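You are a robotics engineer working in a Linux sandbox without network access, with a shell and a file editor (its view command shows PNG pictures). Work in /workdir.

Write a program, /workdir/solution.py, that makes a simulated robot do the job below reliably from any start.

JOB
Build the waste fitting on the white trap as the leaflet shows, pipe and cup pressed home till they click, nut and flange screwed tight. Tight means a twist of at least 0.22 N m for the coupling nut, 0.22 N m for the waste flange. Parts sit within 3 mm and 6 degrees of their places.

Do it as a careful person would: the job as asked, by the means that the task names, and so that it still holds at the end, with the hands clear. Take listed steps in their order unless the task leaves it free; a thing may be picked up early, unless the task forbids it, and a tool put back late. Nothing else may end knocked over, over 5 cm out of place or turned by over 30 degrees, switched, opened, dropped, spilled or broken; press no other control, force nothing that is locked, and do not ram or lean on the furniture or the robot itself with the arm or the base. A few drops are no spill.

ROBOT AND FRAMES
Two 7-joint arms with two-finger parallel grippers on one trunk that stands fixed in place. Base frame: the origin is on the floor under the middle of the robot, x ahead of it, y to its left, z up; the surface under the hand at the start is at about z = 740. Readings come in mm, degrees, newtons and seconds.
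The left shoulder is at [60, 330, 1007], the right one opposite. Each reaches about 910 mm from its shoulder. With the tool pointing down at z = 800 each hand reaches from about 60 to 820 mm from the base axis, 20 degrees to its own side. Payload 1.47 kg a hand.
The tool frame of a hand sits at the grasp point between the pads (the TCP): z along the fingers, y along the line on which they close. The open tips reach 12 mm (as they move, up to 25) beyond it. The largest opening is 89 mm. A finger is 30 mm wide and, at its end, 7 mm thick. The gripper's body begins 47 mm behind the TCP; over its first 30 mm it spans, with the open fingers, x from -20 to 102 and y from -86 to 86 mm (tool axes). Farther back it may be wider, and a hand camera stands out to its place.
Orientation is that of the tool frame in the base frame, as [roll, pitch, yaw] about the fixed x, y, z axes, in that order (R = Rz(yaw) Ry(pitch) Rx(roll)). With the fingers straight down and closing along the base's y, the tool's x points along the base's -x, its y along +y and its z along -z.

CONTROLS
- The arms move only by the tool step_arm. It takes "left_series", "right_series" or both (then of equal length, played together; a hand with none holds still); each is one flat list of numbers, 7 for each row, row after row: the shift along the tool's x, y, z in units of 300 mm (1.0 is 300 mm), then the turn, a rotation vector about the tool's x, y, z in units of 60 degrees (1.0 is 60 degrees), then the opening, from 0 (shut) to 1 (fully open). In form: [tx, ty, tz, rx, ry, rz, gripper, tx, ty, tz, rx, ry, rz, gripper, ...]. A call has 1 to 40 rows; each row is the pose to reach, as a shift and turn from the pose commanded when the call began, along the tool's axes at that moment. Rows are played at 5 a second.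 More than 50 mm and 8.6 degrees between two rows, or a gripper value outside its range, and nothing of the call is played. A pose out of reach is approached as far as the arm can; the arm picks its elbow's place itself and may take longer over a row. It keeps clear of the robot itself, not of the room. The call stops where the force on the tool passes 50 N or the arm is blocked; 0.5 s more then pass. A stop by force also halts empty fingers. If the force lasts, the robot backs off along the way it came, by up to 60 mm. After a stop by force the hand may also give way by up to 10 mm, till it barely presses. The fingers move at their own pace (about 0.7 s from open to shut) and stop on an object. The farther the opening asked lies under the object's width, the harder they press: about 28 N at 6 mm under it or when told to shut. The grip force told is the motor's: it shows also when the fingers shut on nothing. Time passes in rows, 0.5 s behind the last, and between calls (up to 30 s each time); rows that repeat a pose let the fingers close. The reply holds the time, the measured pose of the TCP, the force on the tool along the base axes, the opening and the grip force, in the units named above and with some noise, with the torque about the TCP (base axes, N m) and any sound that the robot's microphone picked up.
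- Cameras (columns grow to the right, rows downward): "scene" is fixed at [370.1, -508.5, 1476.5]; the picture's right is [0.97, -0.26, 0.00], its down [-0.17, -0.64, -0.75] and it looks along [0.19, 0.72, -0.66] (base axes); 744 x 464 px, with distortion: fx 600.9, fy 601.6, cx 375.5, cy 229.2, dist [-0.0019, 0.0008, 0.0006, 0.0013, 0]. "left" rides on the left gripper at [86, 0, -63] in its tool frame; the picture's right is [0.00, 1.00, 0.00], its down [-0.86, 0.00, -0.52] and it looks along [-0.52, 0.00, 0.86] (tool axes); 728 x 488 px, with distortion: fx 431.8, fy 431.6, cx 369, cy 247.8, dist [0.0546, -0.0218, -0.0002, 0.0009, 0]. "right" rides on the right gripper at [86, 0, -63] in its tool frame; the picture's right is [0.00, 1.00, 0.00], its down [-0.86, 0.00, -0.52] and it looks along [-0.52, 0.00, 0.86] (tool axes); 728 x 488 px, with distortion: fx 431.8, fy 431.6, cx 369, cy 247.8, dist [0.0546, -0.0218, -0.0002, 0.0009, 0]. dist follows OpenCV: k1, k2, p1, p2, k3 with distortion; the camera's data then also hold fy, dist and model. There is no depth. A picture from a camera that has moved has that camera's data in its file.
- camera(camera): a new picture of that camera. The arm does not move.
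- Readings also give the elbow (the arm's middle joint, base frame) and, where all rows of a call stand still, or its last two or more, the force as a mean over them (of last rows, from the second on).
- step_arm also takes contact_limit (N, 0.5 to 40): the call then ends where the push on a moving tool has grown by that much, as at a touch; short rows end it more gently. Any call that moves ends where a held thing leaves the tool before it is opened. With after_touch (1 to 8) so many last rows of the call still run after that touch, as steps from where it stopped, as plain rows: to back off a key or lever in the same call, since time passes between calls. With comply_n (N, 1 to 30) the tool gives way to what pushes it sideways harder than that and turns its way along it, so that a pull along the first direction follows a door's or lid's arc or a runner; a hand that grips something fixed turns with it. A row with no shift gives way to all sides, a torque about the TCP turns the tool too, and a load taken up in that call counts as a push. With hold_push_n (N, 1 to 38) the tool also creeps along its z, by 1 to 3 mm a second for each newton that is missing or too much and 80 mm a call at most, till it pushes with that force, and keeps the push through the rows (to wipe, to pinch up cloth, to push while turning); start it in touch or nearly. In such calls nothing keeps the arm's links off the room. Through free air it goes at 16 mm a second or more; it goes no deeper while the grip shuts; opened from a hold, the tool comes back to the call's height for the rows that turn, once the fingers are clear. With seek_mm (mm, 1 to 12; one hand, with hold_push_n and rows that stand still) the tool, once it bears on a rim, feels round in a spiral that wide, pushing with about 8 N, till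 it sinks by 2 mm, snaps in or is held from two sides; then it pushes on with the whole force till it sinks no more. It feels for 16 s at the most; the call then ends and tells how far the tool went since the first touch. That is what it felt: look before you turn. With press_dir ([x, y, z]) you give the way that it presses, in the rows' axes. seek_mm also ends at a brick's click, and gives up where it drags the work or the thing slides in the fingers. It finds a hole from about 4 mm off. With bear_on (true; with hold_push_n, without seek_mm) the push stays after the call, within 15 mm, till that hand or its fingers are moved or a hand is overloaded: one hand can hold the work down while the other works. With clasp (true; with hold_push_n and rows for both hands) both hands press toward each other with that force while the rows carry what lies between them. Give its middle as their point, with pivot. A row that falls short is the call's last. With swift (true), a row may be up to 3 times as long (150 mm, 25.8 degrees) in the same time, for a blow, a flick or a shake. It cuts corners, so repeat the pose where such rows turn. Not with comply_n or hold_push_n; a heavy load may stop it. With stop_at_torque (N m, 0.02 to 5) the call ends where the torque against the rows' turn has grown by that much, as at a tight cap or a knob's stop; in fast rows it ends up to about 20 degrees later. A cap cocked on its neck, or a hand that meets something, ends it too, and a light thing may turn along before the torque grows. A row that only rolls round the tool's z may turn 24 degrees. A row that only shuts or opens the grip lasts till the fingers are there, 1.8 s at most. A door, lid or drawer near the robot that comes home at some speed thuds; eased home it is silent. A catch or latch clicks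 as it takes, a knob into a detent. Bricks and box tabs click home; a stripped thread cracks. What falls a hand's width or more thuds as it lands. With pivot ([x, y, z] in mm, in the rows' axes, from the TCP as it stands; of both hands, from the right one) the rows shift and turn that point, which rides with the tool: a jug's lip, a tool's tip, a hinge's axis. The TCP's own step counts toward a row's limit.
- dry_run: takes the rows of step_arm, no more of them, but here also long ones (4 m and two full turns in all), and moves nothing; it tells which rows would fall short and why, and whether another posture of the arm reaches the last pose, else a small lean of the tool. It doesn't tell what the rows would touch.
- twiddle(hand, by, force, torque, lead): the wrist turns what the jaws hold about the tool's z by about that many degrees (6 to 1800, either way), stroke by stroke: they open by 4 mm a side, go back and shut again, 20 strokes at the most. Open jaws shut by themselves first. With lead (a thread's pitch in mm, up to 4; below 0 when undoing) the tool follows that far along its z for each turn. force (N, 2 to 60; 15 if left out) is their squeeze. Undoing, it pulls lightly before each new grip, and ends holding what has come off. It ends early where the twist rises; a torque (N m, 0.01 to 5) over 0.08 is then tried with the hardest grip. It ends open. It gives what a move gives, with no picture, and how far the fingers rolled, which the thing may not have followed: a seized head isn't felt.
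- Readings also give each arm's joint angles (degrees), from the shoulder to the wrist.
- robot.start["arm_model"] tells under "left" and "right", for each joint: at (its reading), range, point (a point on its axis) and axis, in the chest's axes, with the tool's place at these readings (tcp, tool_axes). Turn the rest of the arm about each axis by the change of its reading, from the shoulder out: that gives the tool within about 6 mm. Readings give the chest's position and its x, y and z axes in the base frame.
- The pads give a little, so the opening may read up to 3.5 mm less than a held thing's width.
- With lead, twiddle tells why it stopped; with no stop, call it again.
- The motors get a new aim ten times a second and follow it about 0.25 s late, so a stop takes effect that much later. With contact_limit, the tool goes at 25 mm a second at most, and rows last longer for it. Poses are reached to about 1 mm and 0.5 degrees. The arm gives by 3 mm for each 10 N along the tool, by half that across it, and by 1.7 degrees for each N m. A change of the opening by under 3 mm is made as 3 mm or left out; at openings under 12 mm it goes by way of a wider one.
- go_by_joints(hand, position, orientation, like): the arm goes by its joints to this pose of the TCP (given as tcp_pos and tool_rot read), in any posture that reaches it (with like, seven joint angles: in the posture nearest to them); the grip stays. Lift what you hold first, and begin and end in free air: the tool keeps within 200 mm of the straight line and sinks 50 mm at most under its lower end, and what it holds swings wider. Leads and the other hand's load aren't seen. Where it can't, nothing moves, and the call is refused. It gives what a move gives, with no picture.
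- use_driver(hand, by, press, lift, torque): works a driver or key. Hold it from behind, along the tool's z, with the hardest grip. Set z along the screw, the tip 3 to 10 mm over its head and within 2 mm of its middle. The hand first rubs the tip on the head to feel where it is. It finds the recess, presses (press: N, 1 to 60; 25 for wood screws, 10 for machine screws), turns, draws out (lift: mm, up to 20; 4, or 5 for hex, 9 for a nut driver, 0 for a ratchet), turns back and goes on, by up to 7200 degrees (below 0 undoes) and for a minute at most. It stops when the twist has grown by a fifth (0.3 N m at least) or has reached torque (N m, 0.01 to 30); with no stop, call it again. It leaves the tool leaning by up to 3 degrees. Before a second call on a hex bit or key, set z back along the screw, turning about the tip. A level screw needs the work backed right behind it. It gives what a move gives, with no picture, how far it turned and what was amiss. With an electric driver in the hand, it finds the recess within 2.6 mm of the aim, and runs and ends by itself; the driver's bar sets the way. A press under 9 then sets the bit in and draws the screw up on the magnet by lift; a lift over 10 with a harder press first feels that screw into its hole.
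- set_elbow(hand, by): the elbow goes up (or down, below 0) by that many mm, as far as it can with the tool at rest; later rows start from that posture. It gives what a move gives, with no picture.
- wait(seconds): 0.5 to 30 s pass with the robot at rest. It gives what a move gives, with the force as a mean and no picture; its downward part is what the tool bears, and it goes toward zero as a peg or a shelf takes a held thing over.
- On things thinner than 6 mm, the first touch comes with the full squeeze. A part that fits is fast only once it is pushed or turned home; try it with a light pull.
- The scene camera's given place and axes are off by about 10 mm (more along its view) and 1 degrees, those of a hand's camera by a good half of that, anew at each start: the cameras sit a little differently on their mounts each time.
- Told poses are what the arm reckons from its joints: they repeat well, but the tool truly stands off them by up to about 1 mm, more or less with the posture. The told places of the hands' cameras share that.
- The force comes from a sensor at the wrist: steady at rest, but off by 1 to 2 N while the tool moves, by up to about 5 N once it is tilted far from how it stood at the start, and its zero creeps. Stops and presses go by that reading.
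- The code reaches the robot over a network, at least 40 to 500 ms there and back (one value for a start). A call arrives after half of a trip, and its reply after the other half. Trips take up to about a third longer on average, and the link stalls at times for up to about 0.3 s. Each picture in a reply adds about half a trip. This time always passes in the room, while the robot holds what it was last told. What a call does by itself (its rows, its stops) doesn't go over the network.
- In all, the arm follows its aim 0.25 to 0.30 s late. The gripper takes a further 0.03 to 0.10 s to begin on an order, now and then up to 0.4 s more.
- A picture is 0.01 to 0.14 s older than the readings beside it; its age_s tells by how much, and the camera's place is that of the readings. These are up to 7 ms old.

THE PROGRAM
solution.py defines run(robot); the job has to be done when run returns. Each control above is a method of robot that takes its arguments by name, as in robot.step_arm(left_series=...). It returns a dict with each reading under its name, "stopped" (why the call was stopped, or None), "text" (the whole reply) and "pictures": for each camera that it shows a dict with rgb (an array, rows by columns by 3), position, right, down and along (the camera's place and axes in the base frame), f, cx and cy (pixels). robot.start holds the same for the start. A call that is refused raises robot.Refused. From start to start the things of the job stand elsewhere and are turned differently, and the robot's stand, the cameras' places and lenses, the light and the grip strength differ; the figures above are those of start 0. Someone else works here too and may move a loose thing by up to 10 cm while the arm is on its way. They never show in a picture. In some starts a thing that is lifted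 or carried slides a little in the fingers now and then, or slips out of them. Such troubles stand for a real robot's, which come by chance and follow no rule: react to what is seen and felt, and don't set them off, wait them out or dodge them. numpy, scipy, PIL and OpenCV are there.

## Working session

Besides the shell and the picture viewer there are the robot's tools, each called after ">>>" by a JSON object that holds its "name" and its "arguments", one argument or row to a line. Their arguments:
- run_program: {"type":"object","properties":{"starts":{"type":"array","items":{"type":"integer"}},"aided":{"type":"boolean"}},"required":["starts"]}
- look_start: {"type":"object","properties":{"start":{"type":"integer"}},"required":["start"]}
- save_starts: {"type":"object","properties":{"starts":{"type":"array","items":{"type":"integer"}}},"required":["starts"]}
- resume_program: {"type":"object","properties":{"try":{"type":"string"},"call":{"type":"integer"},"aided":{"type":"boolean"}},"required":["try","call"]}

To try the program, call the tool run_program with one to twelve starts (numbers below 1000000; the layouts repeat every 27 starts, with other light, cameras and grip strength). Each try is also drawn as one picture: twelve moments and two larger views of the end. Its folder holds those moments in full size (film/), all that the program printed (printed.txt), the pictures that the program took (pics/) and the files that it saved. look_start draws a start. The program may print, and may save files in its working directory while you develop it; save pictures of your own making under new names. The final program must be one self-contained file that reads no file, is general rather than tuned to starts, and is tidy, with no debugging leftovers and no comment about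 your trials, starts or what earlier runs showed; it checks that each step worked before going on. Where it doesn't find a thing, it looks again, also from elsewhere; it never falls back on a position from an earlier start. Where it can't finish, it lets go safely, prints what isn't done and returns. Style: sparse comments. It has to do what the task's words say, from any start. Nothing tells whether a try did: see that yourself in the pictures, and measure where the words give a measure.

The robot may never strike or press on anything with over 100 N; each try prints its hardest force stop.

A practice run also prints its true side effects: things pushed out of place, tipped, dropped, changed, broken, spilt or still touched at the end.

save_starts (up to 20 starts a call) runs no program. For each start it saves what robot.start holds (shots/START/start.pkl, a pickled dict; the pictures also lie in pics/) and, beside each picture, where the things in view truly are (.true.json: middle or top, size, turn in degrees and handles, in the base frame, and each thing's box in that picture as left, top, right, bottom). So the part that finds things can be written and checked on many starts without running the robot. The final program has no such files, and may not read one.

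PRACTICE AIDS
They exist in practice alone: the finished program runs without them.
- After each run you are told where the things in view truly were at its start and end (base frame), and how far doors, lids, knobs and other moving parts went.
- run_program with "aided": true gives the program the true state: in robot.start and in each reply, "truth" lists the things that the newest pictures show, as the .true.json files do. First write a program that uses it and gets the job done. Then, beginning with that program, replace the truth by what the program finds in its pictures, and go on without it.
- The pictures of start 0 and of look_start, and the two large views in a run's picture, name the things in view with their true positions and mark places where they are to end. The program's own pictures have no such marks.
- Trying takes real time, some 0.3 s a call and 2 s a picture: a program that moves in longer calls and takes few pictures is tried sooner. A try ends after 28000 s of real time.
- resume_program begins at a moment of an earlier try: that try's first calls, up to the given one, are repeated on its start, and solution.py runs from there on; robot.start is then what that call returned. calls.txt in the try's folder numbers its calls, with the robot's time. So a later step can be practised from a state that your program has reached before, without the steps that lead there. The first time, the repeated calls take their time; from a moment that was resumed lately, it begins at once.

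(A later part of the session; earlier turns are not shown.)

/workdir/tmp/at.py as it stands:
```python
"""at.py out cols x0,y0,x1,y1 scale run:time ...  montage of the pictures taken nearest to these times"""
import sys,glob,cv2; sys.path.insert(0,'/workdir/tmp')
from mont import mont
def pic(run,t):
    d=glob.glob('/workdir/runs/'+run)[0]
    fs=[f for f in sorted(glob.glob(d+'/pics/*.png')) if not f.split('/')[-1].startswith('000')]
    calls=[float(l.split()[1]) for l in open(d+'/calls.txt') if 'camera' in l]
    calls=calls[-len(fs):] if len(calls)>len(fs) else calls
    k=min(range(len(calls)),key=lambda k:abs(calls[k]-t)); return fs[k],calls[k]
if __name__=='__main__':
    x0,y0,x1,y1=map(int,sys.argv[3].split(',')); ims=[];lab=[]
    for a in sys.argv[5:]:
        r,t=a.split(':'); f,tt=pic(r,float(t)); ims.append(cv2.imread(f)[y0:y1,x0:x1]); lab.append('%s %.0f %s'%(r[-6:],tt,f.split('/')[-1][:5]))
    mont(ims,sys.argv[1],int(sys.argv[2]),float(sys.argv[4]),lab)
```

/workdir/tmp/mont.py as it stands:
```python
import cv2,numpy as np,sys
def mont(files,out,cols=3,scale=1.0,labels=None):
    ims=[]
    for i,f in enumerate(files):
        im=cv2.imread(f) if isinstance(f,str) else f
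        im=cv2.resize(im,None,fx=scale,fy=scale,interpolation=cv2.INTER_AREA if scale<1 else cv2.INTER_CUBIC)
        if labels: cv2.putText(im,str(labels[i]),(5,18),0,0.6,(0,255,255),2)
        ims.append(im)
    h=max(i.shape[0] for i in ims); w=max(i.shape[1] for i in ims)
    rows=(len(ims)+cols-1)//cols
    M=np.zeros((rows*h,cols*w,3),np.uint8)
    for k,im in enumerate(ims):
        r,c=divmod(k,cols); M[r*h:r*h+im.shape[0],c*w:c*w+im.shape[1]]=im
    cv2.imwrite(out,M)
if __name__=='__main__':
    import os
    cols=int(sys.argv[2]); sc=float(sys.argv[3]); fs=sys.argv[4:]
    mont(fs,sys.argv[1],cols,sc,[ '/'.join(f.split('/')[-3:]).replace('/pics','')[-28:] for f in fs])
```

```bash
cd /workdir && awk '/== seal/{f=1} /== nut/{f=0} f' runs/047_start0/log.txt | tail -7 | cut -c1-120; awk '/== seal/{f=1} f' runs/047_start6/log.txt | head -5 | cut -c1-130; grep -h "calib" runs/047_start*/log.txt; for s in 3 4; do awk '/== nut/{f=1} /== cup/{f=0} f' runs/047_start$s/log.txt | grep "let go\|push\|rolled"; done; python3 tmp/at.py tmp/m.png 4 200,100,540,420 1.25 047_start0:296 047_start0:315 047_start0:325 047_start0:327 047_start0:335 047_start6:222 047_start6:246 047_start4:262
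```

```text
 282   push 13  tips [ -0.2   0.2 108.1] w 33.1 [-0.1  0.1 12. ]
 284   push 13  tips [ -0.1   0.5 105.1] w 32.9 [ 0.2 -0.1 11.6]
 286   push 13  tips [ -0.    0.6 102.4] w 32.9 [ 0.7 -0.5 11.3]
 288   push 13  tips [-0.1  0.5 99.9] w 33.1 [ 0.  -0.1 12.6]
 290   push 13  tips [-0.1  0.3 99.8] w 33.1 [-0.6  0.7 13.6]
 296   stack [ 1.3  0.9 92.8] 0.75 err [1.2 1.2 0.5] tilt 1/0
 296 state nut after call 189
 200 == seal
 200 take right [706.3 -41.7 767.7] [45. -0.  0.] effort 11
 220   load [ 0.  -0.  -0.4] turn 0.6 [0.85, 0.86] w 11.8 err [ 0.7 -0.4  0.3] tilt 1/0
 223   load [-0.2  0.2 -0. ] turn 0.2 [0.81, 0.81] w 11.8 err [-0.3  0.1  0.5] tilt 0/0
 226   load [-0.2 -0.1  0.2] turn 0.1 [0.81, 0.81] w 11.8 err [-0.   0.1  0.2] tilt 0/0
  70 calib left [ 0.6 -4.2 -8.   0.1  0.4 -0.1] [599.9  99.4 739.7]
  93 calib right [-2.4  4.5  0.2  0.2  0.1  0.2] [599.3  99.7 739.5]
  49 calib left [-0.5 -1.1  7.   0.4 -0.   0.2] [650.   50.  739.8]
  78 calib right [ -1.2  -0.2 -10.3   0.5  -0.6  -0.2] [650.1  50.1 739.5]
  51 calib left [-6.  -5.2  6.   0.5  0.2  0.2] [600.1  49.7 740.3]
  75 calib right [-3.3  3.1  7.2 -0.3  0.4  0.1] [599.1  50.4 740.2]
  49 calib left [-1.2 -0.2 -3.3  0.2  0.2  0.2] [599.4 -50.2 739.4]
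  69 calib right [-0.5  5.8 -4.7  0.2  0.2  0.2] [600.6 -50.8 739. ]
  46 calib left [ 2.9  0.9 -7.5  0.1  0.1  0. ] [599.9  49.9 739.7]
  71 calib right [ 2.2  2.5 -9.1 -0.2 -0.1 -0. ] [600.8  50.  740.3]
  49 calib left [-2.1 -2.8 -6.4 -0.5  0.1  0.1] [600.5  99.7 739.9]
  75 calib right [ 8.4 -3.2  9.8  0.3  0.3  0. ] [598.4  99.8 740.6]
 330   let go l [600.4  49.6 856.9] [-22.  -0.   0.] w49.6 F[-0.3  0.3  0.1] [-0.2 -0.  90.2]
 415   >> ['fingers rolled: 1063.0', 'strokes: 8', 'stopped: the twist at the wrist rose to the torque asked for']
 334   let go l [598.6 -49.6 855.1] [-42.   0.   0.] w49.2 F[-0.6 -0.1  0.3] [-0.2  0.1 90. ]
 420   >> ['fingers rolled: 1094.0', 'strokes: 8', 'stopped: the twist at the wrist rose to the torque asked for']
```

View /workdir/tmp/m.png

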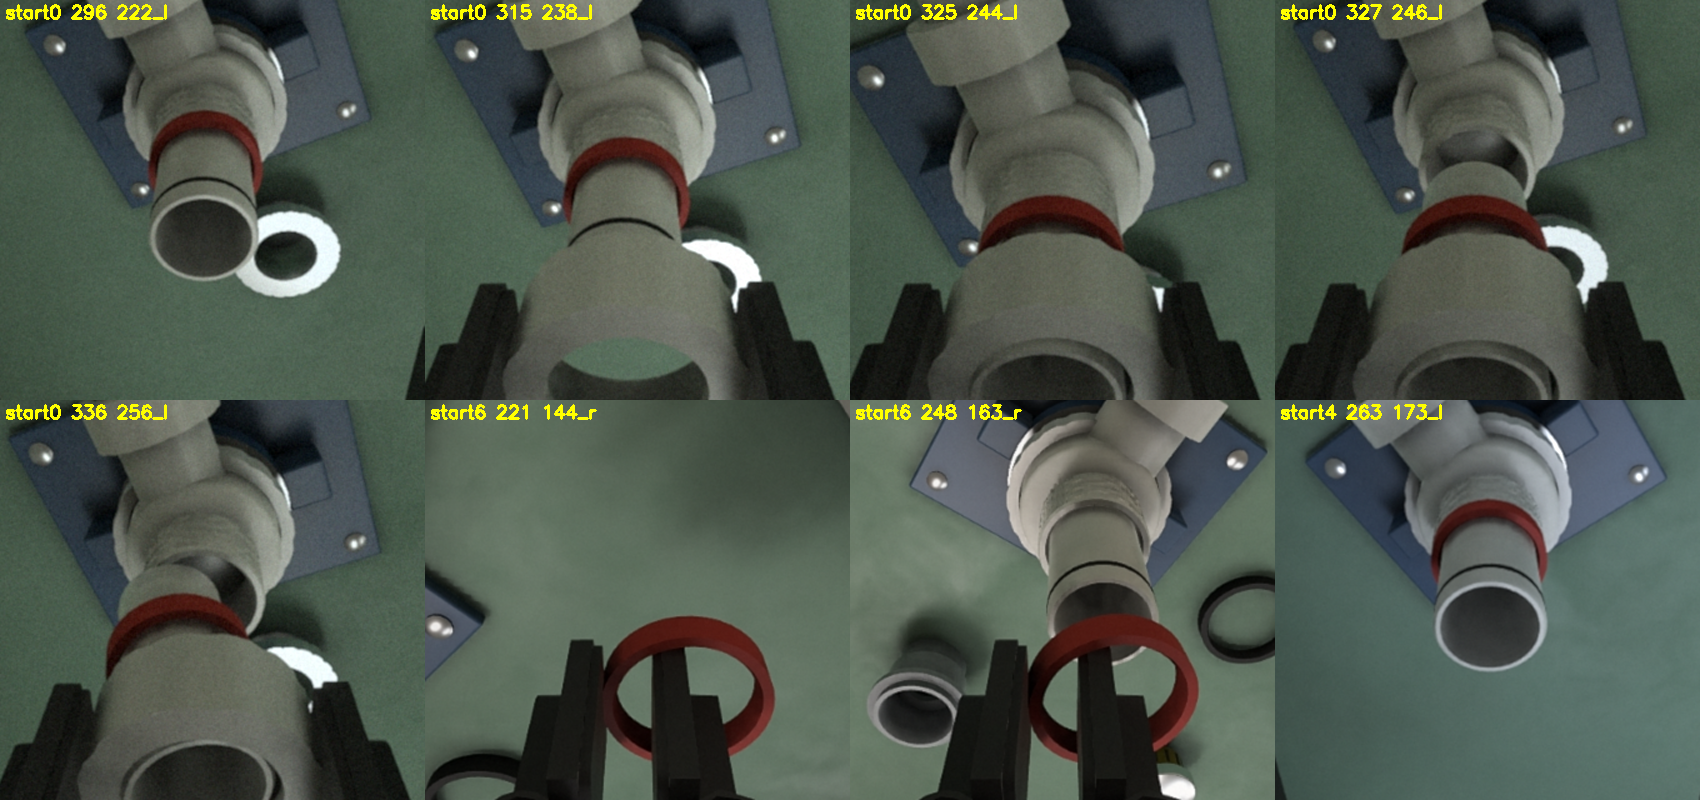

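```bash
cd /workdir && wc -l src/*.py && cat src/a_geom.py src/b_view.py
```

```text
  215 src/a_geom.py
  169 src/b_view.py
  233 src/c_bench.py
  205 src/d_hand.py
  131 src/e_plan.py
  413 src/f_job.py
 1366 total
"""Builds the waste fitting on the trap: pipe, seal, nut, cup, gasket, flange, plug."""
from collections import namedtuple
from itertools import product

import cv2
import numpy as np
from scipy.optimize import linear_sum_assignment
from scipy.spatial.transform import Rotation

UP = np.array([0.0, 0.0, 1.0])
FINGERS_DOWN = np.diag([1.0, -1.0, -1.0])
FULL_OPENING = 88.8


class Trouble(Exception):
    """A step did not work."""


# ---------------------------------------------------------------- geometry

def unit(v):
    return v / (np.linalg.norm(v, axis=-1, keepdims=True) + 1e-12)


def turn(vector):
    return Rotation.from_rotvec(vector, degrees=True).as_matrix()


def turn_of(matrix):
    return Rotation.from_matrix(matrix).as_rotvec(degrees=True)


def angle_between(a, b):
    return float(np.degrees(np.arccos(np.clip(a @ b, -1, 1))))


def swing(a, b):
    """The shortest rotation that takes direction a to direction b."""
    axis = np.cross(a, b)
    if np.linalg.norm(axis) < 1e-9:
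        axis = np.cross(a, [1.0, 0.3, 0.2])
    return turn(unit(axis) * angle_between(a, b))


def wrap(degrees):
    return (degrees + 180.0) % 360.0 - 180.0


def heading(degrees):
    return np.array([np.cos(np.radians(degrees)), np.sin(np.radians(degrees)), 0.0])


def bearing(v):
    return float(np.degrees(np.arctan2(v[1], v[0])))


def attitude(yaw, lean=0.0, roll=0.0):
    """Tool axes: the camera lies toward yaw, and lean swings the fingers that way."""
    return Rotation.from_euler("ZYX", [yaw, -lean, roll], degrees=True).as_matrix() @ FINGERS_DOWN


def attitude_of(axes):
    return Rotation.from_matrix(axes @ FINGERS_DOWN).as_euler("ZYX", degrees=True) * [1, -1, 1]


def tip_reach(opening):
    """How far the finger tips stand beyond the TCP at this opening."""
    return np.sqrt(55.0 ** 2 - (opening / 2 - 8.9) ** 2) - 30.0


def circle(radius, height, count, centre=(0.0, 0.0)):
    a = np.arange(count) * 2 * np.pi / count
    points = np.c_[centre[0] + radius * np.cos(a), centre[1] + radius * np.sin(a), np.full(count, height)]
    return points, np.c_[-np.sin(a), np.cos(a), np.zeros(count)]


class Shape:
    """A turned part. outline: (radius, height) polygon; rims: (radius, height, +1 if lighter outside
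    or -1 if darker, else 0); walls: (radius, from, to) whose sides show as straight edges."""

    def __init__(self, outline, rims, walls=()):
        self.outline = np.array(outline, float)
        self.radius, self.height = self.outline.max(0)
        self.walls = walls
        self.top = circle(self.outline[self.outline[:, 1] > self.height - 1.5, 0].mean(), self.height, 40)[0]
        rings = [circle(r, h, int(2.4 * r)) for r, h, _ in rims]
        self.points = np.vstack([p for p, _ in rings])
        self.tangents = np.vstack([t for _, t in rings])
        self.signs = np.concatenate([np.full(len(p), rim[2]) for (p, _), rim in zip(rings, rims)])
        grid = np.zeros((int(4 * self.height) + 18, int(4 * self.radius) + 10), np.uint8)
        cv2.fillPoly(grid, [np.round((self.outline + [0, 2]) * 4).astype(np.int32)], 1)
        self.filled = cv2.erode(grid, np.ones((3, 3), np.uint8), borderType=cv2.BORDER_REPLICATE) > 0
        air = np.ones((int(self.height) + 141, int(self.radius) + 71), np.uint8)
        cv2.fillPoly(air, [np.round(self.outline + [0, 70]).astype(np.int32)], 0)
        self.distances = cv2.distanceTransform(air, cv2.DIST_L2, 5)

    def gap(self, points):
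        """How near the points (own frame) come to the solid, up to 70 mm."""
        rows = np.clip(points[:, 2] + 70.5, 0, self.distances.shape[0] - 1).astype(int)
        columns = np.minimum(np.hypot(points[:, 0], points[:, 1]) + 0.5, self.distances.shape[1] - 1).astype(int)
        return float(self.distances[rows, columns].min())

    def edges(self, eye):
        points, tangents, signs = [self.points], [self.tangents], [self.signs]
        for radius, low, high in self.walls:
            spread = np.arccos(min(1.0, radius / (np.hypot(eye[0], eye[1]) + 1e-9)))
            heights = np.arange(low + 1.0, high - 0.9, 2.0)
            for a in np.arctan2(eye[1], eye[0]) + np.array([spread, -spread]) if spread > 0.4 else ():
                points.append(np.array([radius * np.cos(a), radius * np.sin(a), 0]) + heights[:, None] * UP)
                tangents.append(np.tile(UP, (len(heights), 1)))
                signs.append(np.zeros(len(heights)))
        return np.vstack(points), np.vstack(tangents), np.concatenate(signs)

    def hides(self, points, eye):
        """Which of the points (own frame) the solid hides from the eye."""
        rays = unit(eye - points)
        ball = np.hypot(self.radius, self.height / 2)
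        nearest = ((UP * self.height / 2 - points) * rays).sum(1)
        steps = np.maximum(nearest - ball, 0.9)[:, None] + np.arange(0, 2 * ball, 0.9)
        x, y, z = (points[:, k, None] + rays[:, k, None] * steps for k in range(3))
        rows = np.clip(4 * z + 8.5, 0, self.filled.shape[0] - 1).astype(int)
        columns = np.minimum(4 * np.sqrt(x * x + y * y) + 0.5, self.filled.shape[1] - 1).astype(int)
        return self.filled[rows, columns].any(1)


class TrapShape(Shape):
    """The trap on its plate; its outlet points along its own x."""
    MOUTH = 92.5

    def __init__(self):
        super().__init__([(0, 5), (36, 5), (36, 54), (31, 54), (30, 65), (19.6, 72), (19.6, self.MOUTH),
                          (17.4, self.MOUTH), (16, 60), (0, 60)], [(17.4, self.MOUTH, 1), (19.6, self.MOUTH, -1)])
        parts = [(self.points, self.tangents, self.signs)]
        along = np.linspace(-0.92, 0.92, 24)[:, None]
        for a in (1, -1):
            parts.append(([55 * a, 0, 5] + along * [0, 70, 0], np.tile([0, 1, 0], (24, 1)), np.zeros(24)))
            parts.append(([0, 70 * a, 5] + along * [55, 0, 0], np.tile([1, 0, 0], (24, 1)), np.zeros(24)))
            parts += [(*circle(4.9, 7.3, 12, (44 * a, 59 * b)), np.full(12, -1)) for b in (1, -1)]
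        self.points, self.tangents, self.signs = (np.concatenate(column) for column in zip(*parts))


def ring(inner, outer, height):
    corners = [(inner, 0), (outer, 0), (outer, height), (inner, height)]
    return Shape(corners, [(r, h, 0) for r, h in corners])


TRAP = TrapShape()
SHAPES = {
    "pipe": Shape([(13.8, 0), (16, 0), (16, 72), (13.8, 72)],
                  [(16, 0, 0), (16, 72, 0), (16.1, 63.1, 0), (16.1, 65.4, 0), (13.8, 0, 0), (13.8, 72, 0)],
                  [(16, 0, 72)]),
    "seal": ring(17.0, 19.8, 8.1),
    "nut": Shape([(20.3, 0), (25, 0), (25, 22.1), (16.6, 22.1), (16.6, 18), (20.3, 18)],
                 [(25, 22.1, 0), (16.6, 22.1, 0), (25, 0, 0), (20.3, 0, 0), (16.6, 18, 0)], [(25, 0, 22)]),
    "cup": Shape([(15.6, 0), (20.4, 0), (20.4, 15.5), (23, 15.5), (23, 36.5), (28, 36.5), (28, 40.1), (23, 40.1),
                  (23, 45.1), (20.2, 45.1), (20.2, 20), (12, 20), (12, 17), (15.6, 17)],
                 [(20.2, 45.1, 0), (23, 45.1, 0), (28, 40.1, 0), (28, 36.5, 0), (20.4, 0, 0), (15.6, 0, 0)],
                 [(20.4, 0, 15), (23, 16, 36)]),
    "gasket": ring(24.2, 28.0, 9.0),
    "flange": Shape([(16, 0), (19.5, 0), (19.5, 20), (29.6, 20), (29.6, 28.1), (17.4, 28.1), (16, 26)],
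                    [(29.6, 28.1, 0), (17.4, 28.1, 0), (29.6, 20, 0), (16, 0, 0), (19.5, 0, 0)], [(19.5, 0, 20)]),
    "plug": Shape([(0, 0), (15, 0), (15, 20), (20, 20), (20, 27.8), (12, 30), (0, 31)],
                  [(19.9, 27.8, 0), (20, 20, 0), (15, 0, 0)], [(15, 0, 20)]),
}


class Thing:
    """A shape at a pose: the middle of its foot, and its axes."""

    def __init__(self, shape, foot, axes=np.eye(3)):
        self.shape, self.foot, self.axes = shape, np.array(foot, float), axes

    @property
    def axis(self):
        return self.axes[:, 2]

    @property
    def middle(self):
        return self.at(self.shape.height / 2)

    @property
    def lowest(self):
        return self.foot[2] + (self.shape.outline @ [-np.hypot(*self.axis[:2]), self.axis[2]]).min()

    @property
    def upright(self):
        return self.axis[2] > 0.8

    @property
    def lying(self):
        return abs(self.axis[2]) <= 0.8

    def at(self, height):
        return self.foot + height * self.axis

    def own(self, points):
        return (points - self.foot) @ self.axes

    def world(self, points):
        return points @ self.axes.T + self.foot

    def moved(self, shift, rotation=np.eye(3)):
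        """Turned about its middle and shifted."""
        return Thing(self.shape, self.middle + shift + rotation @ (self.foot - self.middle), rotation @ self.axes)

    def put_on(self, spot):
        """Resting on the spot's level, with its middle over the spot."""
        return self.moved(spot - [*self.middle[:2], self.lowest])

    def into(self, place, axes):
        return Thing(self.shape, (self.foot - place) @ axes, axes.T @ self.axes)

    def out_of(self, place, axes):
        return Thing(self.shape, place + axes @ self.foot, axes @ self.axes)


# ---------------------------------------------------------------- pictures

class View:
    """One picture with its camera; mount is the camera's offset from its told place (mm, degrees)."""

    def __init__(self, picture, mount=np.zeros(6), hand=None):
        self.image = cv2.GaussianBlur(np.asarray(picture["rgb"], np.float32), (0, 0), 0.7)
        self.size = np.array(self.image.shape[1::-1])
        self.focal = np.array([picture["f"], picture.get("fy", picture["f"])], float)
        self.centre = np.array([picture["cx"], picture["cy"]], float)
        self.dist = np.array(picture.get("dist", np.zeros(5)), float)
        u, _, v = np.linalg.svd(np.array([picture["right"], picture["down"], picture["along"]], float).T)
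        self.told = np.array(picture["position"], float), u @ v
        self.hand, self.palette = hand, None
        self.remount(mount)
        dx, dy = (cv2.Sobel(self.image, cv2.CV_32F, *order) / 8 for order in ((1, 0), (0, 1)))
        self.tensor = np.dstack([(dx * dx).sum(2), 2 * (dx * dy).sum(2), (dy * dy).sum(2)])
        self.noise = float(np.sqrt(np.median(self.tensor[..., 0]))) + 0.3

    def remount(self, mount):
        place, axes = self.told
        self.eye, self.axes = place + axes @ mount[:3], axes @ turn(mount[3:])
        return self

    def pixels(self, points):
        q = (points - self.eye) @ self.axes
        depth = np.maximum(q[..., 2], 1.0)
        x, y = np.clip(q[..., 0] / depth, -1.4, 1.4), np.clip(q[..., 1] / depth, -1.4, 1.4)
        k1, k2, p1, p2, k3 = self.dist
        r = x * x + y * y
        gain = 1 + r * (k1 + r * (k2 + r * k3))
        bent = np.stack([x * gain + 2 * p1 * x * y + p2 * (r + 2 * x * x),
                         y * gain + 2 * p2 * x * y + p1 * (r + 2 * y * y)], -1)
        return bent * self.focal + self.centre

    def on_level(self, pixels, z):
        """Where the rays through these pixels meet the level z."""
        flat = (np.asarray(pixels, float).reshape(-1, 1, 2) - self.centre) / self.focal
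        rays = np.c_[cv2.undistortPoints(flat, np.eye(3), self.dist)[:, 0], np.ones(len(flat))] @ self.axes.T
        return self.eye + rays * ((z - self.eye[2]) / np.minimum(rays[:, 2], -0.05))[:, None]

    def shows(self, points, others=()):
        """Which points are inside the picture and behind neither the fingers nor the other things."""
        pixels = self.pixels(points)
        shown = ((pixels > 4) & (pixels < self.size - 5)).all(1)
        for other in others:
            shown &= ~other.shape.hides(other.own(points), other.own(self.eye))
        if self.hand is not None:
            place, axes, opening = self.hand
            start, end = (points - place) @ axes, (self.eye - place) @ axes
            for side in (1, -1):
                box = np.array([[-16.5, side * (opening / 2 + 0.3), -60],
                                [16.5, side * (opening / 2 + 15), tip_reach(opening) + 1.5]])
                cuts = (box[:, None] - start) / (end - start + 1e-9)
                shown &= np.maximum(cuts.min(0).max(1), 0) > cuts.max(0).min(1)
        return shown

    def colours(self, pixels):
        pixels = np.asarray(pixels, np.float32)
        rows = pixels.reshape(len(pixels), -1, 2)
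        found = cv2.remap(self.image, rows, None, cv2.INTER_LINEAR, borderMode=cv2.BORDER_REPLICATE)
        return found.reshape(pixels.shape[:-1] + (3,))

    def outline(self, thing, others=()):
        """The thing's edge points that show, in its own frame, with their tangents and signs."""
        eye = thing.own(self.eye)
        points, tangents, signs = thing.shape.edges(eye)
        shown = ~thing.shape.hides(points, eye) & self.shows(thing.world(points), others)
        return points[shown], tangents[shown], signs[shown]

    def normals(self, thing, points, tangents):
        pixels = self.pixels(thing.world(points))
        along = unit(self.pixels(thing.world(points + 0.1 * tangents)) - pixels)
        return pixels, along[:, ::-1] * [-1, 1]

    def nearest_edges(self, pixels, normals, signs, reach):
        """For each pixel: how far along its normal the likeliest edge lies, and how clear that is (0 to 1)."""
        steps = np.arange(-reach - 1, reach + 1.01, 0.5)
        line = pixels[:, None] + normals[:, None] * steps[:, None]
        aside = (normals[:, ::-1] * [1.3, -1.3])[:, None]
        profile = (self.colours(line) + self.colours(line + aside) + self.colours(line - aside)) / 3
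        change = profile[:, 2:] - profile[:, :-2]
        slope = np.linalg.norm(change, axis=2) * (change.sum(2) * signs[:, None] >= 0)
        before, here, after = slope[:, :-2], slope[:, 1:-1], slope[:, 2:]
        merit = np.sqrt(here) * ((here >= before) & (here > after)) * np.exp(-(steps[2:-2] / reach) ** 2)
        best = np.arange(len(pixels)), merit.argmax(1)
        bend = np.minimum(before[best] - 2 * here[best] + after[best], -1e-6)
        offset = steps[2:-2][best[1]] + np.clip(0.25 * (before[best] - after[best]) / bend, -0.5, 0.5)
        return offset, np.clip(here[best] / self.noise / 3 - 0.5, 0, 1) * (merit[best] > 0)

    def slide(self, thing, shifts, others=()):
        """Tries the thing at these shifts; gives it where its outline fits best, and the fit (0 to 1)."""
        points, tangents, _ = self.outline(thing, others)
        if len(points) < 25:
            return thing, 0.0
        every = max(1, len(points) // 110)
        points, tangents = points[::every], tangents[::every]
        nx, ny = self.normals(thing, points, tangents)[1].T
        at = np.clip(self.pixels(thing.world(points) + shifts[:, None]) + 0.5, 0, self.size - 1).astype(int)
        tensor = self.tensor[at[..., 1], at[..., 0]]
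        across = tensor[..., 0] * nx * nx + tensor[..., 1] * nx * ny + tensor[..., 2] * ny * ny
        total = tensor[..., 0] + tensor[..., 2]
        fits = ((2 * across - total) / (total + (4 * self.noise) ** 2)).mean(1)
        return thing.moved(shifts[fits.argmax()]), float(fits.max())

    def fit(self, thing, slack, basis=np.eye(3), others=(), reaches=(4, 3, 2, 2)):
        """Draws the thing onto the picture's edges. slack: how far it may shift (mm) and turn (degrees)
        along and about the basis. Gives it with the share of its outline that was found."""
        slack, total = np.asarray(slack, float), np.zeros(6)
        support = 0.0
        for reach in reaches:
            points, tangents, signs = self.outline(thing, others)
            if len(points) < 25:
                return thing, 0.0
            pixels, normals = self.normals(thing, points, tangents)
            offset, clear = self.nearest_edges(pixels, normals, signs, reach)
            world = thing.world(points)
            pull = np.stack([((self.pixels(world + 0.1 * e) - pixels) * normals).sum(1) * 10 for e in np.eye(3)], 1)
            rates = np.c_[pull @ basis, np.radians(np.cross(world - thing.middle, pull)) @ basis] * slack
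            step = np.zeros(6)
            for _ in range(5):
                weight = 0.3 * clear / (1 + ((offset - rates @ step) / (0.3 * reach)) ** 2)
                step = np.linalg.solve(rates.T * weight @ rates + np.eye(6), rates.T @ (weight * offset) - total)
            total += step
            thing = thing.moved(basis @ (step * slack)[:3], turn(basis @ (step * slack)[3:]))
            support = float(np.mean(clear * np.exp(-((offset - rates @ step) / 1.2) ** 2)))
        return thing, support


def lattice(step, *spans, basis=np.eye(3)):
    """Shifts on a grid, up to the spans either way along the basis."""
    lines = [np.arange(-(span // step), span // step + 1) * step for span in spans]
    return np.stack(np.meshgrid(*lines), -1).reshape(-1, len(spans)) @ basis[:, :len(spans)].T


def calibrate(views, trap):
    """Finds a hand camera's mount and the trap's pose from several views of the trap."""
    matches = []
    for view in views:
        seen = view.slide(trap, lattice(1.5, 18, 18))[0]
        seen, support = view.fit(seen, [10, 10, 10, 1, 1, 3], reaches=(6, 5, 4, 3, 2, 2))
        if support > 0.35:
            points, tangents, signs = view.outline(seen)
            pixels, normals = view.normals(seen, points, tangents)
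            offset, clear = view.nearest_edges(pixels, normals, signs, 2)
            good = clear > 0.4
            matches.append((view, points[good], (pixels + normals * offset[:, None])[good], normals[good]))
    if len(matches) < 3:
        raise Trouble("the trap does not show clearly")

    def placed(x):
        return trap.moved(x[6:9], turn(UP * x[9]))

    def misfit(x):
        return np.concatenate([((view.remount(x[:6]).pixels(placed(x).world(points)) - pixels) * normals).sum(1)
                               for view, points, pixels, normals in matches])

    x = np.zeros(10)
    prior = np.diag(np.array([6, 6, 6, 0.5, 0.5, 0.5, 50, 50, 1, 20]) ** -2.0)
    for spread in (50, 10, 3, 1, 0.7, 0.7):
        errors = misfit(x)
        rates = np.stack([(misfit(x + 0.01 * e) - errors) * 100 for e in np.eye(10)], 1)
        weighted = rates.T * (0.1 / (1 + (errors / spread) ** 2))
        x -= np.linalg.solve(weighted @ rates + prior, weighted @ errors + prior @ x)
    if np.median(np.abs(misfit(x))) > 0.9:
        raise Trouble("the views of the trap disagree")
    return x[:6], placed(x)
```

```bash
cd /workdir && cat src/c_bench.py
```

```text
# ---------------------------------------------------------------- the bench

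OUTLET = Shape([(0, 20), (17, 20), (17, 44), (24, 44), (24, 64), (17, 64), (17, 112), (0, 112)], [(17, 112, 0)])
SIDE_TILT = {"pipe": 90, "seal": 90, "nut": 90, "cup": 78, "gasket": 90, "flange": 63, "plug": 76}
LEAFLET_SLOPE, LEAFLET_WIDTH = 1.55, 410


def resting(name, spot, tilt=0.0, toward=0.0):
    return Thing(SHAPES[name], spot, turn(heading(toward + 90) * tilt)).put_on(spot)


class Palette:
    """Sorts a view's pixels into table, blue plate, red and things."""

    def __init__(self, view):
        smooth = np.log(cv2.GaussianBlur(view.image, (0, 0), 0.9) + 4)
        tint = smooth[..., [0, 2]] - smooth[..., 1:2]
        green = tint[::4, ::4][tint[::4, ::4].sum(2) < -0.2]
        table = np.median(green, 0) if len(green) > 100 else np.array([-0.22, -0.15])
        away = np.linalg.norm(tint - table, axis=2) / np.linalg.norm(table)
        light = np.exp(smooth[..., 1])
        bare = (away < 0.3).astype(np.float32)
        total, weight = (cv2.blur(layer, (121, 121)) for layer in (bare * light, bare))
        self.light = light / ((total + 1e-3 * np.median(light)) / (weight + 1e-3))
        self.red = tint[..., 0] - table[0] > 0.65
        self.blue = (tint[..., 1] - tint[..., 0]) - (table[1] - table[0]) > 0.11
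        self.blue &= tint[..., 1] - table[1] > 0.2
        self.things = ((away > 0.58) | (self.light < 0.42)) & ~self.blue

    @staticmethod
    def read(layer, view, points):
        at = np.clip(view.pixels(points) + 0.5, 0, view.size - 1).astype(int)
        return layer[at[..., 1], at[..., 0]]


def palette(view):
    if view.palette is None:
        view.palette = Palette(view)
    return view.palette


def patches(view, layer, z, others=(), cell=2.5):
    """The connected patches of a pixel layer, each as its points on the level z, largest first."""
    corners = view.on_level([[0, 0], [view.size[0], 0], [0, view.size[1]], view.size], z)[:, :2]
    low, high = np.maximum(corners.min(0), [200, -750]), np.minimum(corners.max(0), [1000, 750])
    if (high - low).min() < 4 * cell:
        return []
    x, y = np.meshgrid(np.arange(low[0], high[0], cell), np.arange(low[1], high[1], cell))
    points = np.dstack([x, y, np.full_like(x, z)])
    marked = Palette.read(layer, view, points)
    marked[marked] = view.shows(points[marked])
    for other in others:
        behind = np.zeros_like(marked)
        behind[marked] = other.shape.hides(other.own(points[marked]), other.own(view.eye))
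        marked &= cv2.dilate(behind.astype(np.uint8), np.ones((5, 5), np.uint8)) == 0
    count, labels = cv2.connectedComponents(cv2.dilate(marked.astype(np.uint8), np.ones((2, 2), np.uint8)))
    sizes = np.bincount(labels[marked], minlength=count) * cell ** 2
    return [points[marked & (labels == k)] for k in np.argsort(-sizes) if k and sizes[k] > 130]


def band_shows(view, pipe):
    """Whether the pipe's black band is at the end where this pose has it."""
    def shade(height):
        points = circle(16.2, height, 36)[0]
        points = pipe.world(points[(points * unit(pipe.own(view.eye) - points) * [1, 1, 0]).sum(1) > 4])
        points = points[view.shows(points)]
        return np.median(view.colours(view.pixels(points))[:, 1]) if len(points) > 2 else np.nan

    here, there = (min(shade(h + d) for d in (-1, 0, 1)) / shade(beside) for h, beside in ((64.2, 58), (7.8, 14)))
    return here < 0.75 if np.isnan(there) else there > 0.88 if np.isnan(here) else here < there - 0.1


def colour_suits(view, name, thing, points):
    """Whether the picture has this part's colour at the points."""
    colours = palette(view)
    red = Palette.read(colours.red, view, points).mean()
    light = np.percentile(Palette.read(colours.light, view, points), [40, 85])
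    if name == "seal":
        return red > 0.35
    if name == "gasket":
        return red < 0.2 and light[0] < 0.62
    if name == "pipe" and not band_shows(view, thing):
        return False
    return red < 0.2 and light[1] > (0.95 if name in ("pipe", "nut") else 0.55)


def likeness(view, name, thing, others=()):
    """How well the colours in and around the thing's silhouette suit this part (0 to 1)."""
    span = int(np.hypot(thing.shape.radius, thing.shape.height / 2)) + 12
    gaze = unit(thing.middle - view.eye)
    side = 2 * (span // 2) + 1
    points = thing.middle + 45 * gaze + lattice(2, span, span, basis=swing(UP, gaze)) * (
        1 + 45 / np.linalg.norm(thing.middle - view.eye))
    covered = thing.shape.hides(thing.own(points), thing.own(view.eye)).reshape(side, side).astype(np.uint8)
    near, far = (cv2.dilate(covered, np.ones((k, k), np.uint8)).ravel() > 0 for k in (3, 7))
    shown = view.shows(points - 45 * unit(points - view.eye), others)
    inside, around = points[(covered.ravel() > 0) & shown], points[far & ~near & shown]
    least = 0.2 if np.linalg.norm(thing.middle - view.hand[0]) < 110 else 0.45
    if len(inside) < least * covered.sum() or len(around) < 10 or not colour_suits(view, name, thing, inside):
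        return 0.0
    filled, spilled = (Palette.read(palette(view).things, view, where).mean() for where in (inside, around))
    return min(1.0, filled / 0.7) * (1 - 0.8 * spilled)


class Bench:
    """What is known of the table, the trap, the leaflet and the parts."""

    def __init__(self):
        self.table = 740.0
        self.trap = None
        self.leaflet = None
        self.loose = {}
        self.built = {}

    def fixed(self):
        outlet = Thing(OUTLET, self.trap.at(45), swing(UP, self.trap.axes[:, 0]))
        return [self.trap, outlet, *self.built.values()]

    def find_trap(self, views):
        best = 0.35
        for view in views:
            blue = patches(view, palette(view).blue, self.table + 5)
            for first in blue[:2]:
                plate = np.vstack([p for p in blue if np.linalg.norm(p.mean(0) - first.mean(0)) < 130])
                (x, y), (wide, long), tilt = cv2.minAreaRect(plate[:, :2].astype(np.float32))
                if min(wide, long) < 85 or max(wide, long) > 175:
                    continue
                tries = [Thing(TRAP, [x, y, self.table], turn(UP * (tilt + d))) for d in (0, 90)]
                trap = max((view.slide(t, lattice(1.5, 24, 24)) for t in tries), key=lambda found: found[1])[0]
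                trap, support = view.fit(trap, [10, 10, 5, 0.01, 0.01, 5], reaches=(5, 4, 3, 2))
                ends = trap.world(np.array([[[s * d, 0, 55] for d in (75, 85, 95)] for s in (1, -1)]))
                if support > best and view.shows(ends.reshape(-1, 3)).all():
                    ahead, behind = Palette.read(palette(view).things, view, ends).mean(1)
                    best = support
                    self.trap = trap.moved([0, 0, self.table - trap.foot[2]], turn(UP * 180 * (behind > ahead)))
        return self.trap is not None

    def find_leaflet(self, views):
        """Finds the line along which the leaflet's stand meets the table."""
        front = []
        for view in views:
            for patch in patches(view, palette(view).things, self.table, self.fixed()):
                if len(patch) > 900 and patch[:, 0].mean() > self.trap.foot[0] + 130:
                    patch = patch[np.argsort(patch[:, 0])]
                    front.append(patch[np.unique(patch[:, 1], return_index=True)[1]])
        if not front:
            return False
        front = np.vstack(front)
        lines = [(np.abs((front - point) @ heading(a)) < 5, a) for a in range(-30, 31) for point in front[::15]]
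        on_line, toward = max(lines, key=lambda line: line[0].sum())
        axes = turn(UP * toward)
        ahead, aside, _ = (front[on_line] @ axes).T
        ends = np.percentile(aside, [1, 99])
        self.leaflet = axes, np.median(ahead) - 2, ends + np.array([-1, 1]) * max(8, LEAFLET_WIDTH - np.ptp(ends))
        return True

    def from_leaflet(self, points):
        axes, front, (right, left) = self.leaflet
        ahead, aside, z = (points @ axes).T
        over = (z - self.table - LEAFLET_SLOPE * (ahead - front)) / np.hypot(1, LEAFLET_SLOPE)
        return np.maximum(over, np.maximum(right - aside, aside - left))

    def ground(self, point):
        on_plate = (np.abs(self.trap.own(point))[:2] < [55, 70]).all()
        return np.r_[point[:2], self.table + 5 * on_plate]

    def room(self, points, but=None):
        """How near the points come to anything that stands on the table."""
        things = self.fixed() + [thing for name, thing in self.loose.items() if name != but]
        from_trap = np.abs(self.trap.own(points))
        return min(*(thing.shape.gap(thing.own(points)) for thing in things), self.from_leaflet(points).min(),
                   *((from_trap - box).max(1).min() for box in ([55, 70, 5], [12, 53, 32])))

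    def sight(self, view, name, guess, span, others=()):
        """Fits a part that rests near the guess; gives it with a score."""
        scale = np.linalg.norm(guess.middle - view.eye) / view.focal[0]
        thing, rough = view.slide(guess, lattice(max(1.0, 2 * scale, span / 12), span, span), others)
        if rough < 0.18:
            return thing, 0.0
        thing = thing.put_on(self.ground(thing.middle))
        thing, support = view.fit(thing, [5, 5, 0.4, 0.4, 0.4, 10 if guess.lying else 0.01], others=others,
                                  reaches=(5, 4, 3, 2, 2) if guess.lying or scale < 0.5 else (3, 2, 2))
        return thing, support * likeness(view, name, thing, others) if support > 0.25 else 0.0

    def seeds(self, view):
        found = []
        for patch in patches(view, palette(view).things, self.table + 15, self.fixed()):
            if self.leaflet:
                patch = patch[self.from_leaflet(patch - 15 * UP) > 6]
            while 20 < len(patch) < 1500:
                middle = (patch.min(0) + patch.max(0)) / 2
                if np.ptp(patch, axis=0).max() > 95:
                    middle = patch[np.linalg.norm(patch - patch[0], axis=1) < 55].mean(0)
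                found.append(self.ground(middle))
                rest = patch[np.linalg.norm(patch - middle, axis=1) > 44]
                patch = rest if len(rest) < len(patch) else rest[:0]
        return found

    def sightings(self, view, names, upset):
        """Every (score, name, thing) that the view offers; the upset parts are tried in all poses."""
        found, others = [], self.fixed()
        for seed in self.seeds(view):
            for name in names:
                poses = [(0, 0), (180, 0)] if name in upset else [(0, 0)] * (name != "pipe")
                if name in upset or name == "pipe":
                    poses += [(SIDE_TILT[name], toward) for toward in range(0, 360, 15)]
                rough = [view.slide(resting(name, seed, *pose), lattice(2, 12, 12) if pose[0] % 180
                                    else lattice(1.5, 18, 18), others) for pose in poses]
                rough.sort(key=lambda entry: -entry[1])
                for guess, fit in rough[:4]:
                    thing, score = self.sight(view, name, guess, 3, others) if fit > 0.15 else (guess, 0)
                    if score > 0.25:
                        found.append((score, name, thing))
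        return found

    def update(self, views, upset=()):
        """Finds the loose parts anew in these views; those out of view stay where they were last seen."""
        names = [name for name in SHAPES if name not in self.built]
        found = [sighting for view in views for sighting in self.sightings(view, names, upset)]
        for name, thing in self.loose.items():
            if not any(view.shows(thing.world(thing.shape.points), self.fixed()).mean() > 0.9 for view in views):
                found.append((0.55, name, thing))
        spots = []
        for score, name, thing in sorted(found, key=lambda sighting: -sighting[0]):
            near = [best for middle, best in spots if np.linalg.norm((middle - thing.middle)[:2]) < 26]
            if near:
                near[0].setdefault(name, (score, thing))
            else:
                spots.append((thing.middle, {name: (score, thing)}))
        scores = np.array([[best.get(name, [0])[0] for name in names] for _, best in spots]).reshape(-1, len(names))
        self.loose = {names[k]: spots[spot][1][names[k]][1]
                      for spot, k in zip(*linear_sum_assignment(-scores ** 2)) if scores[spot, k] > 0.4}
```

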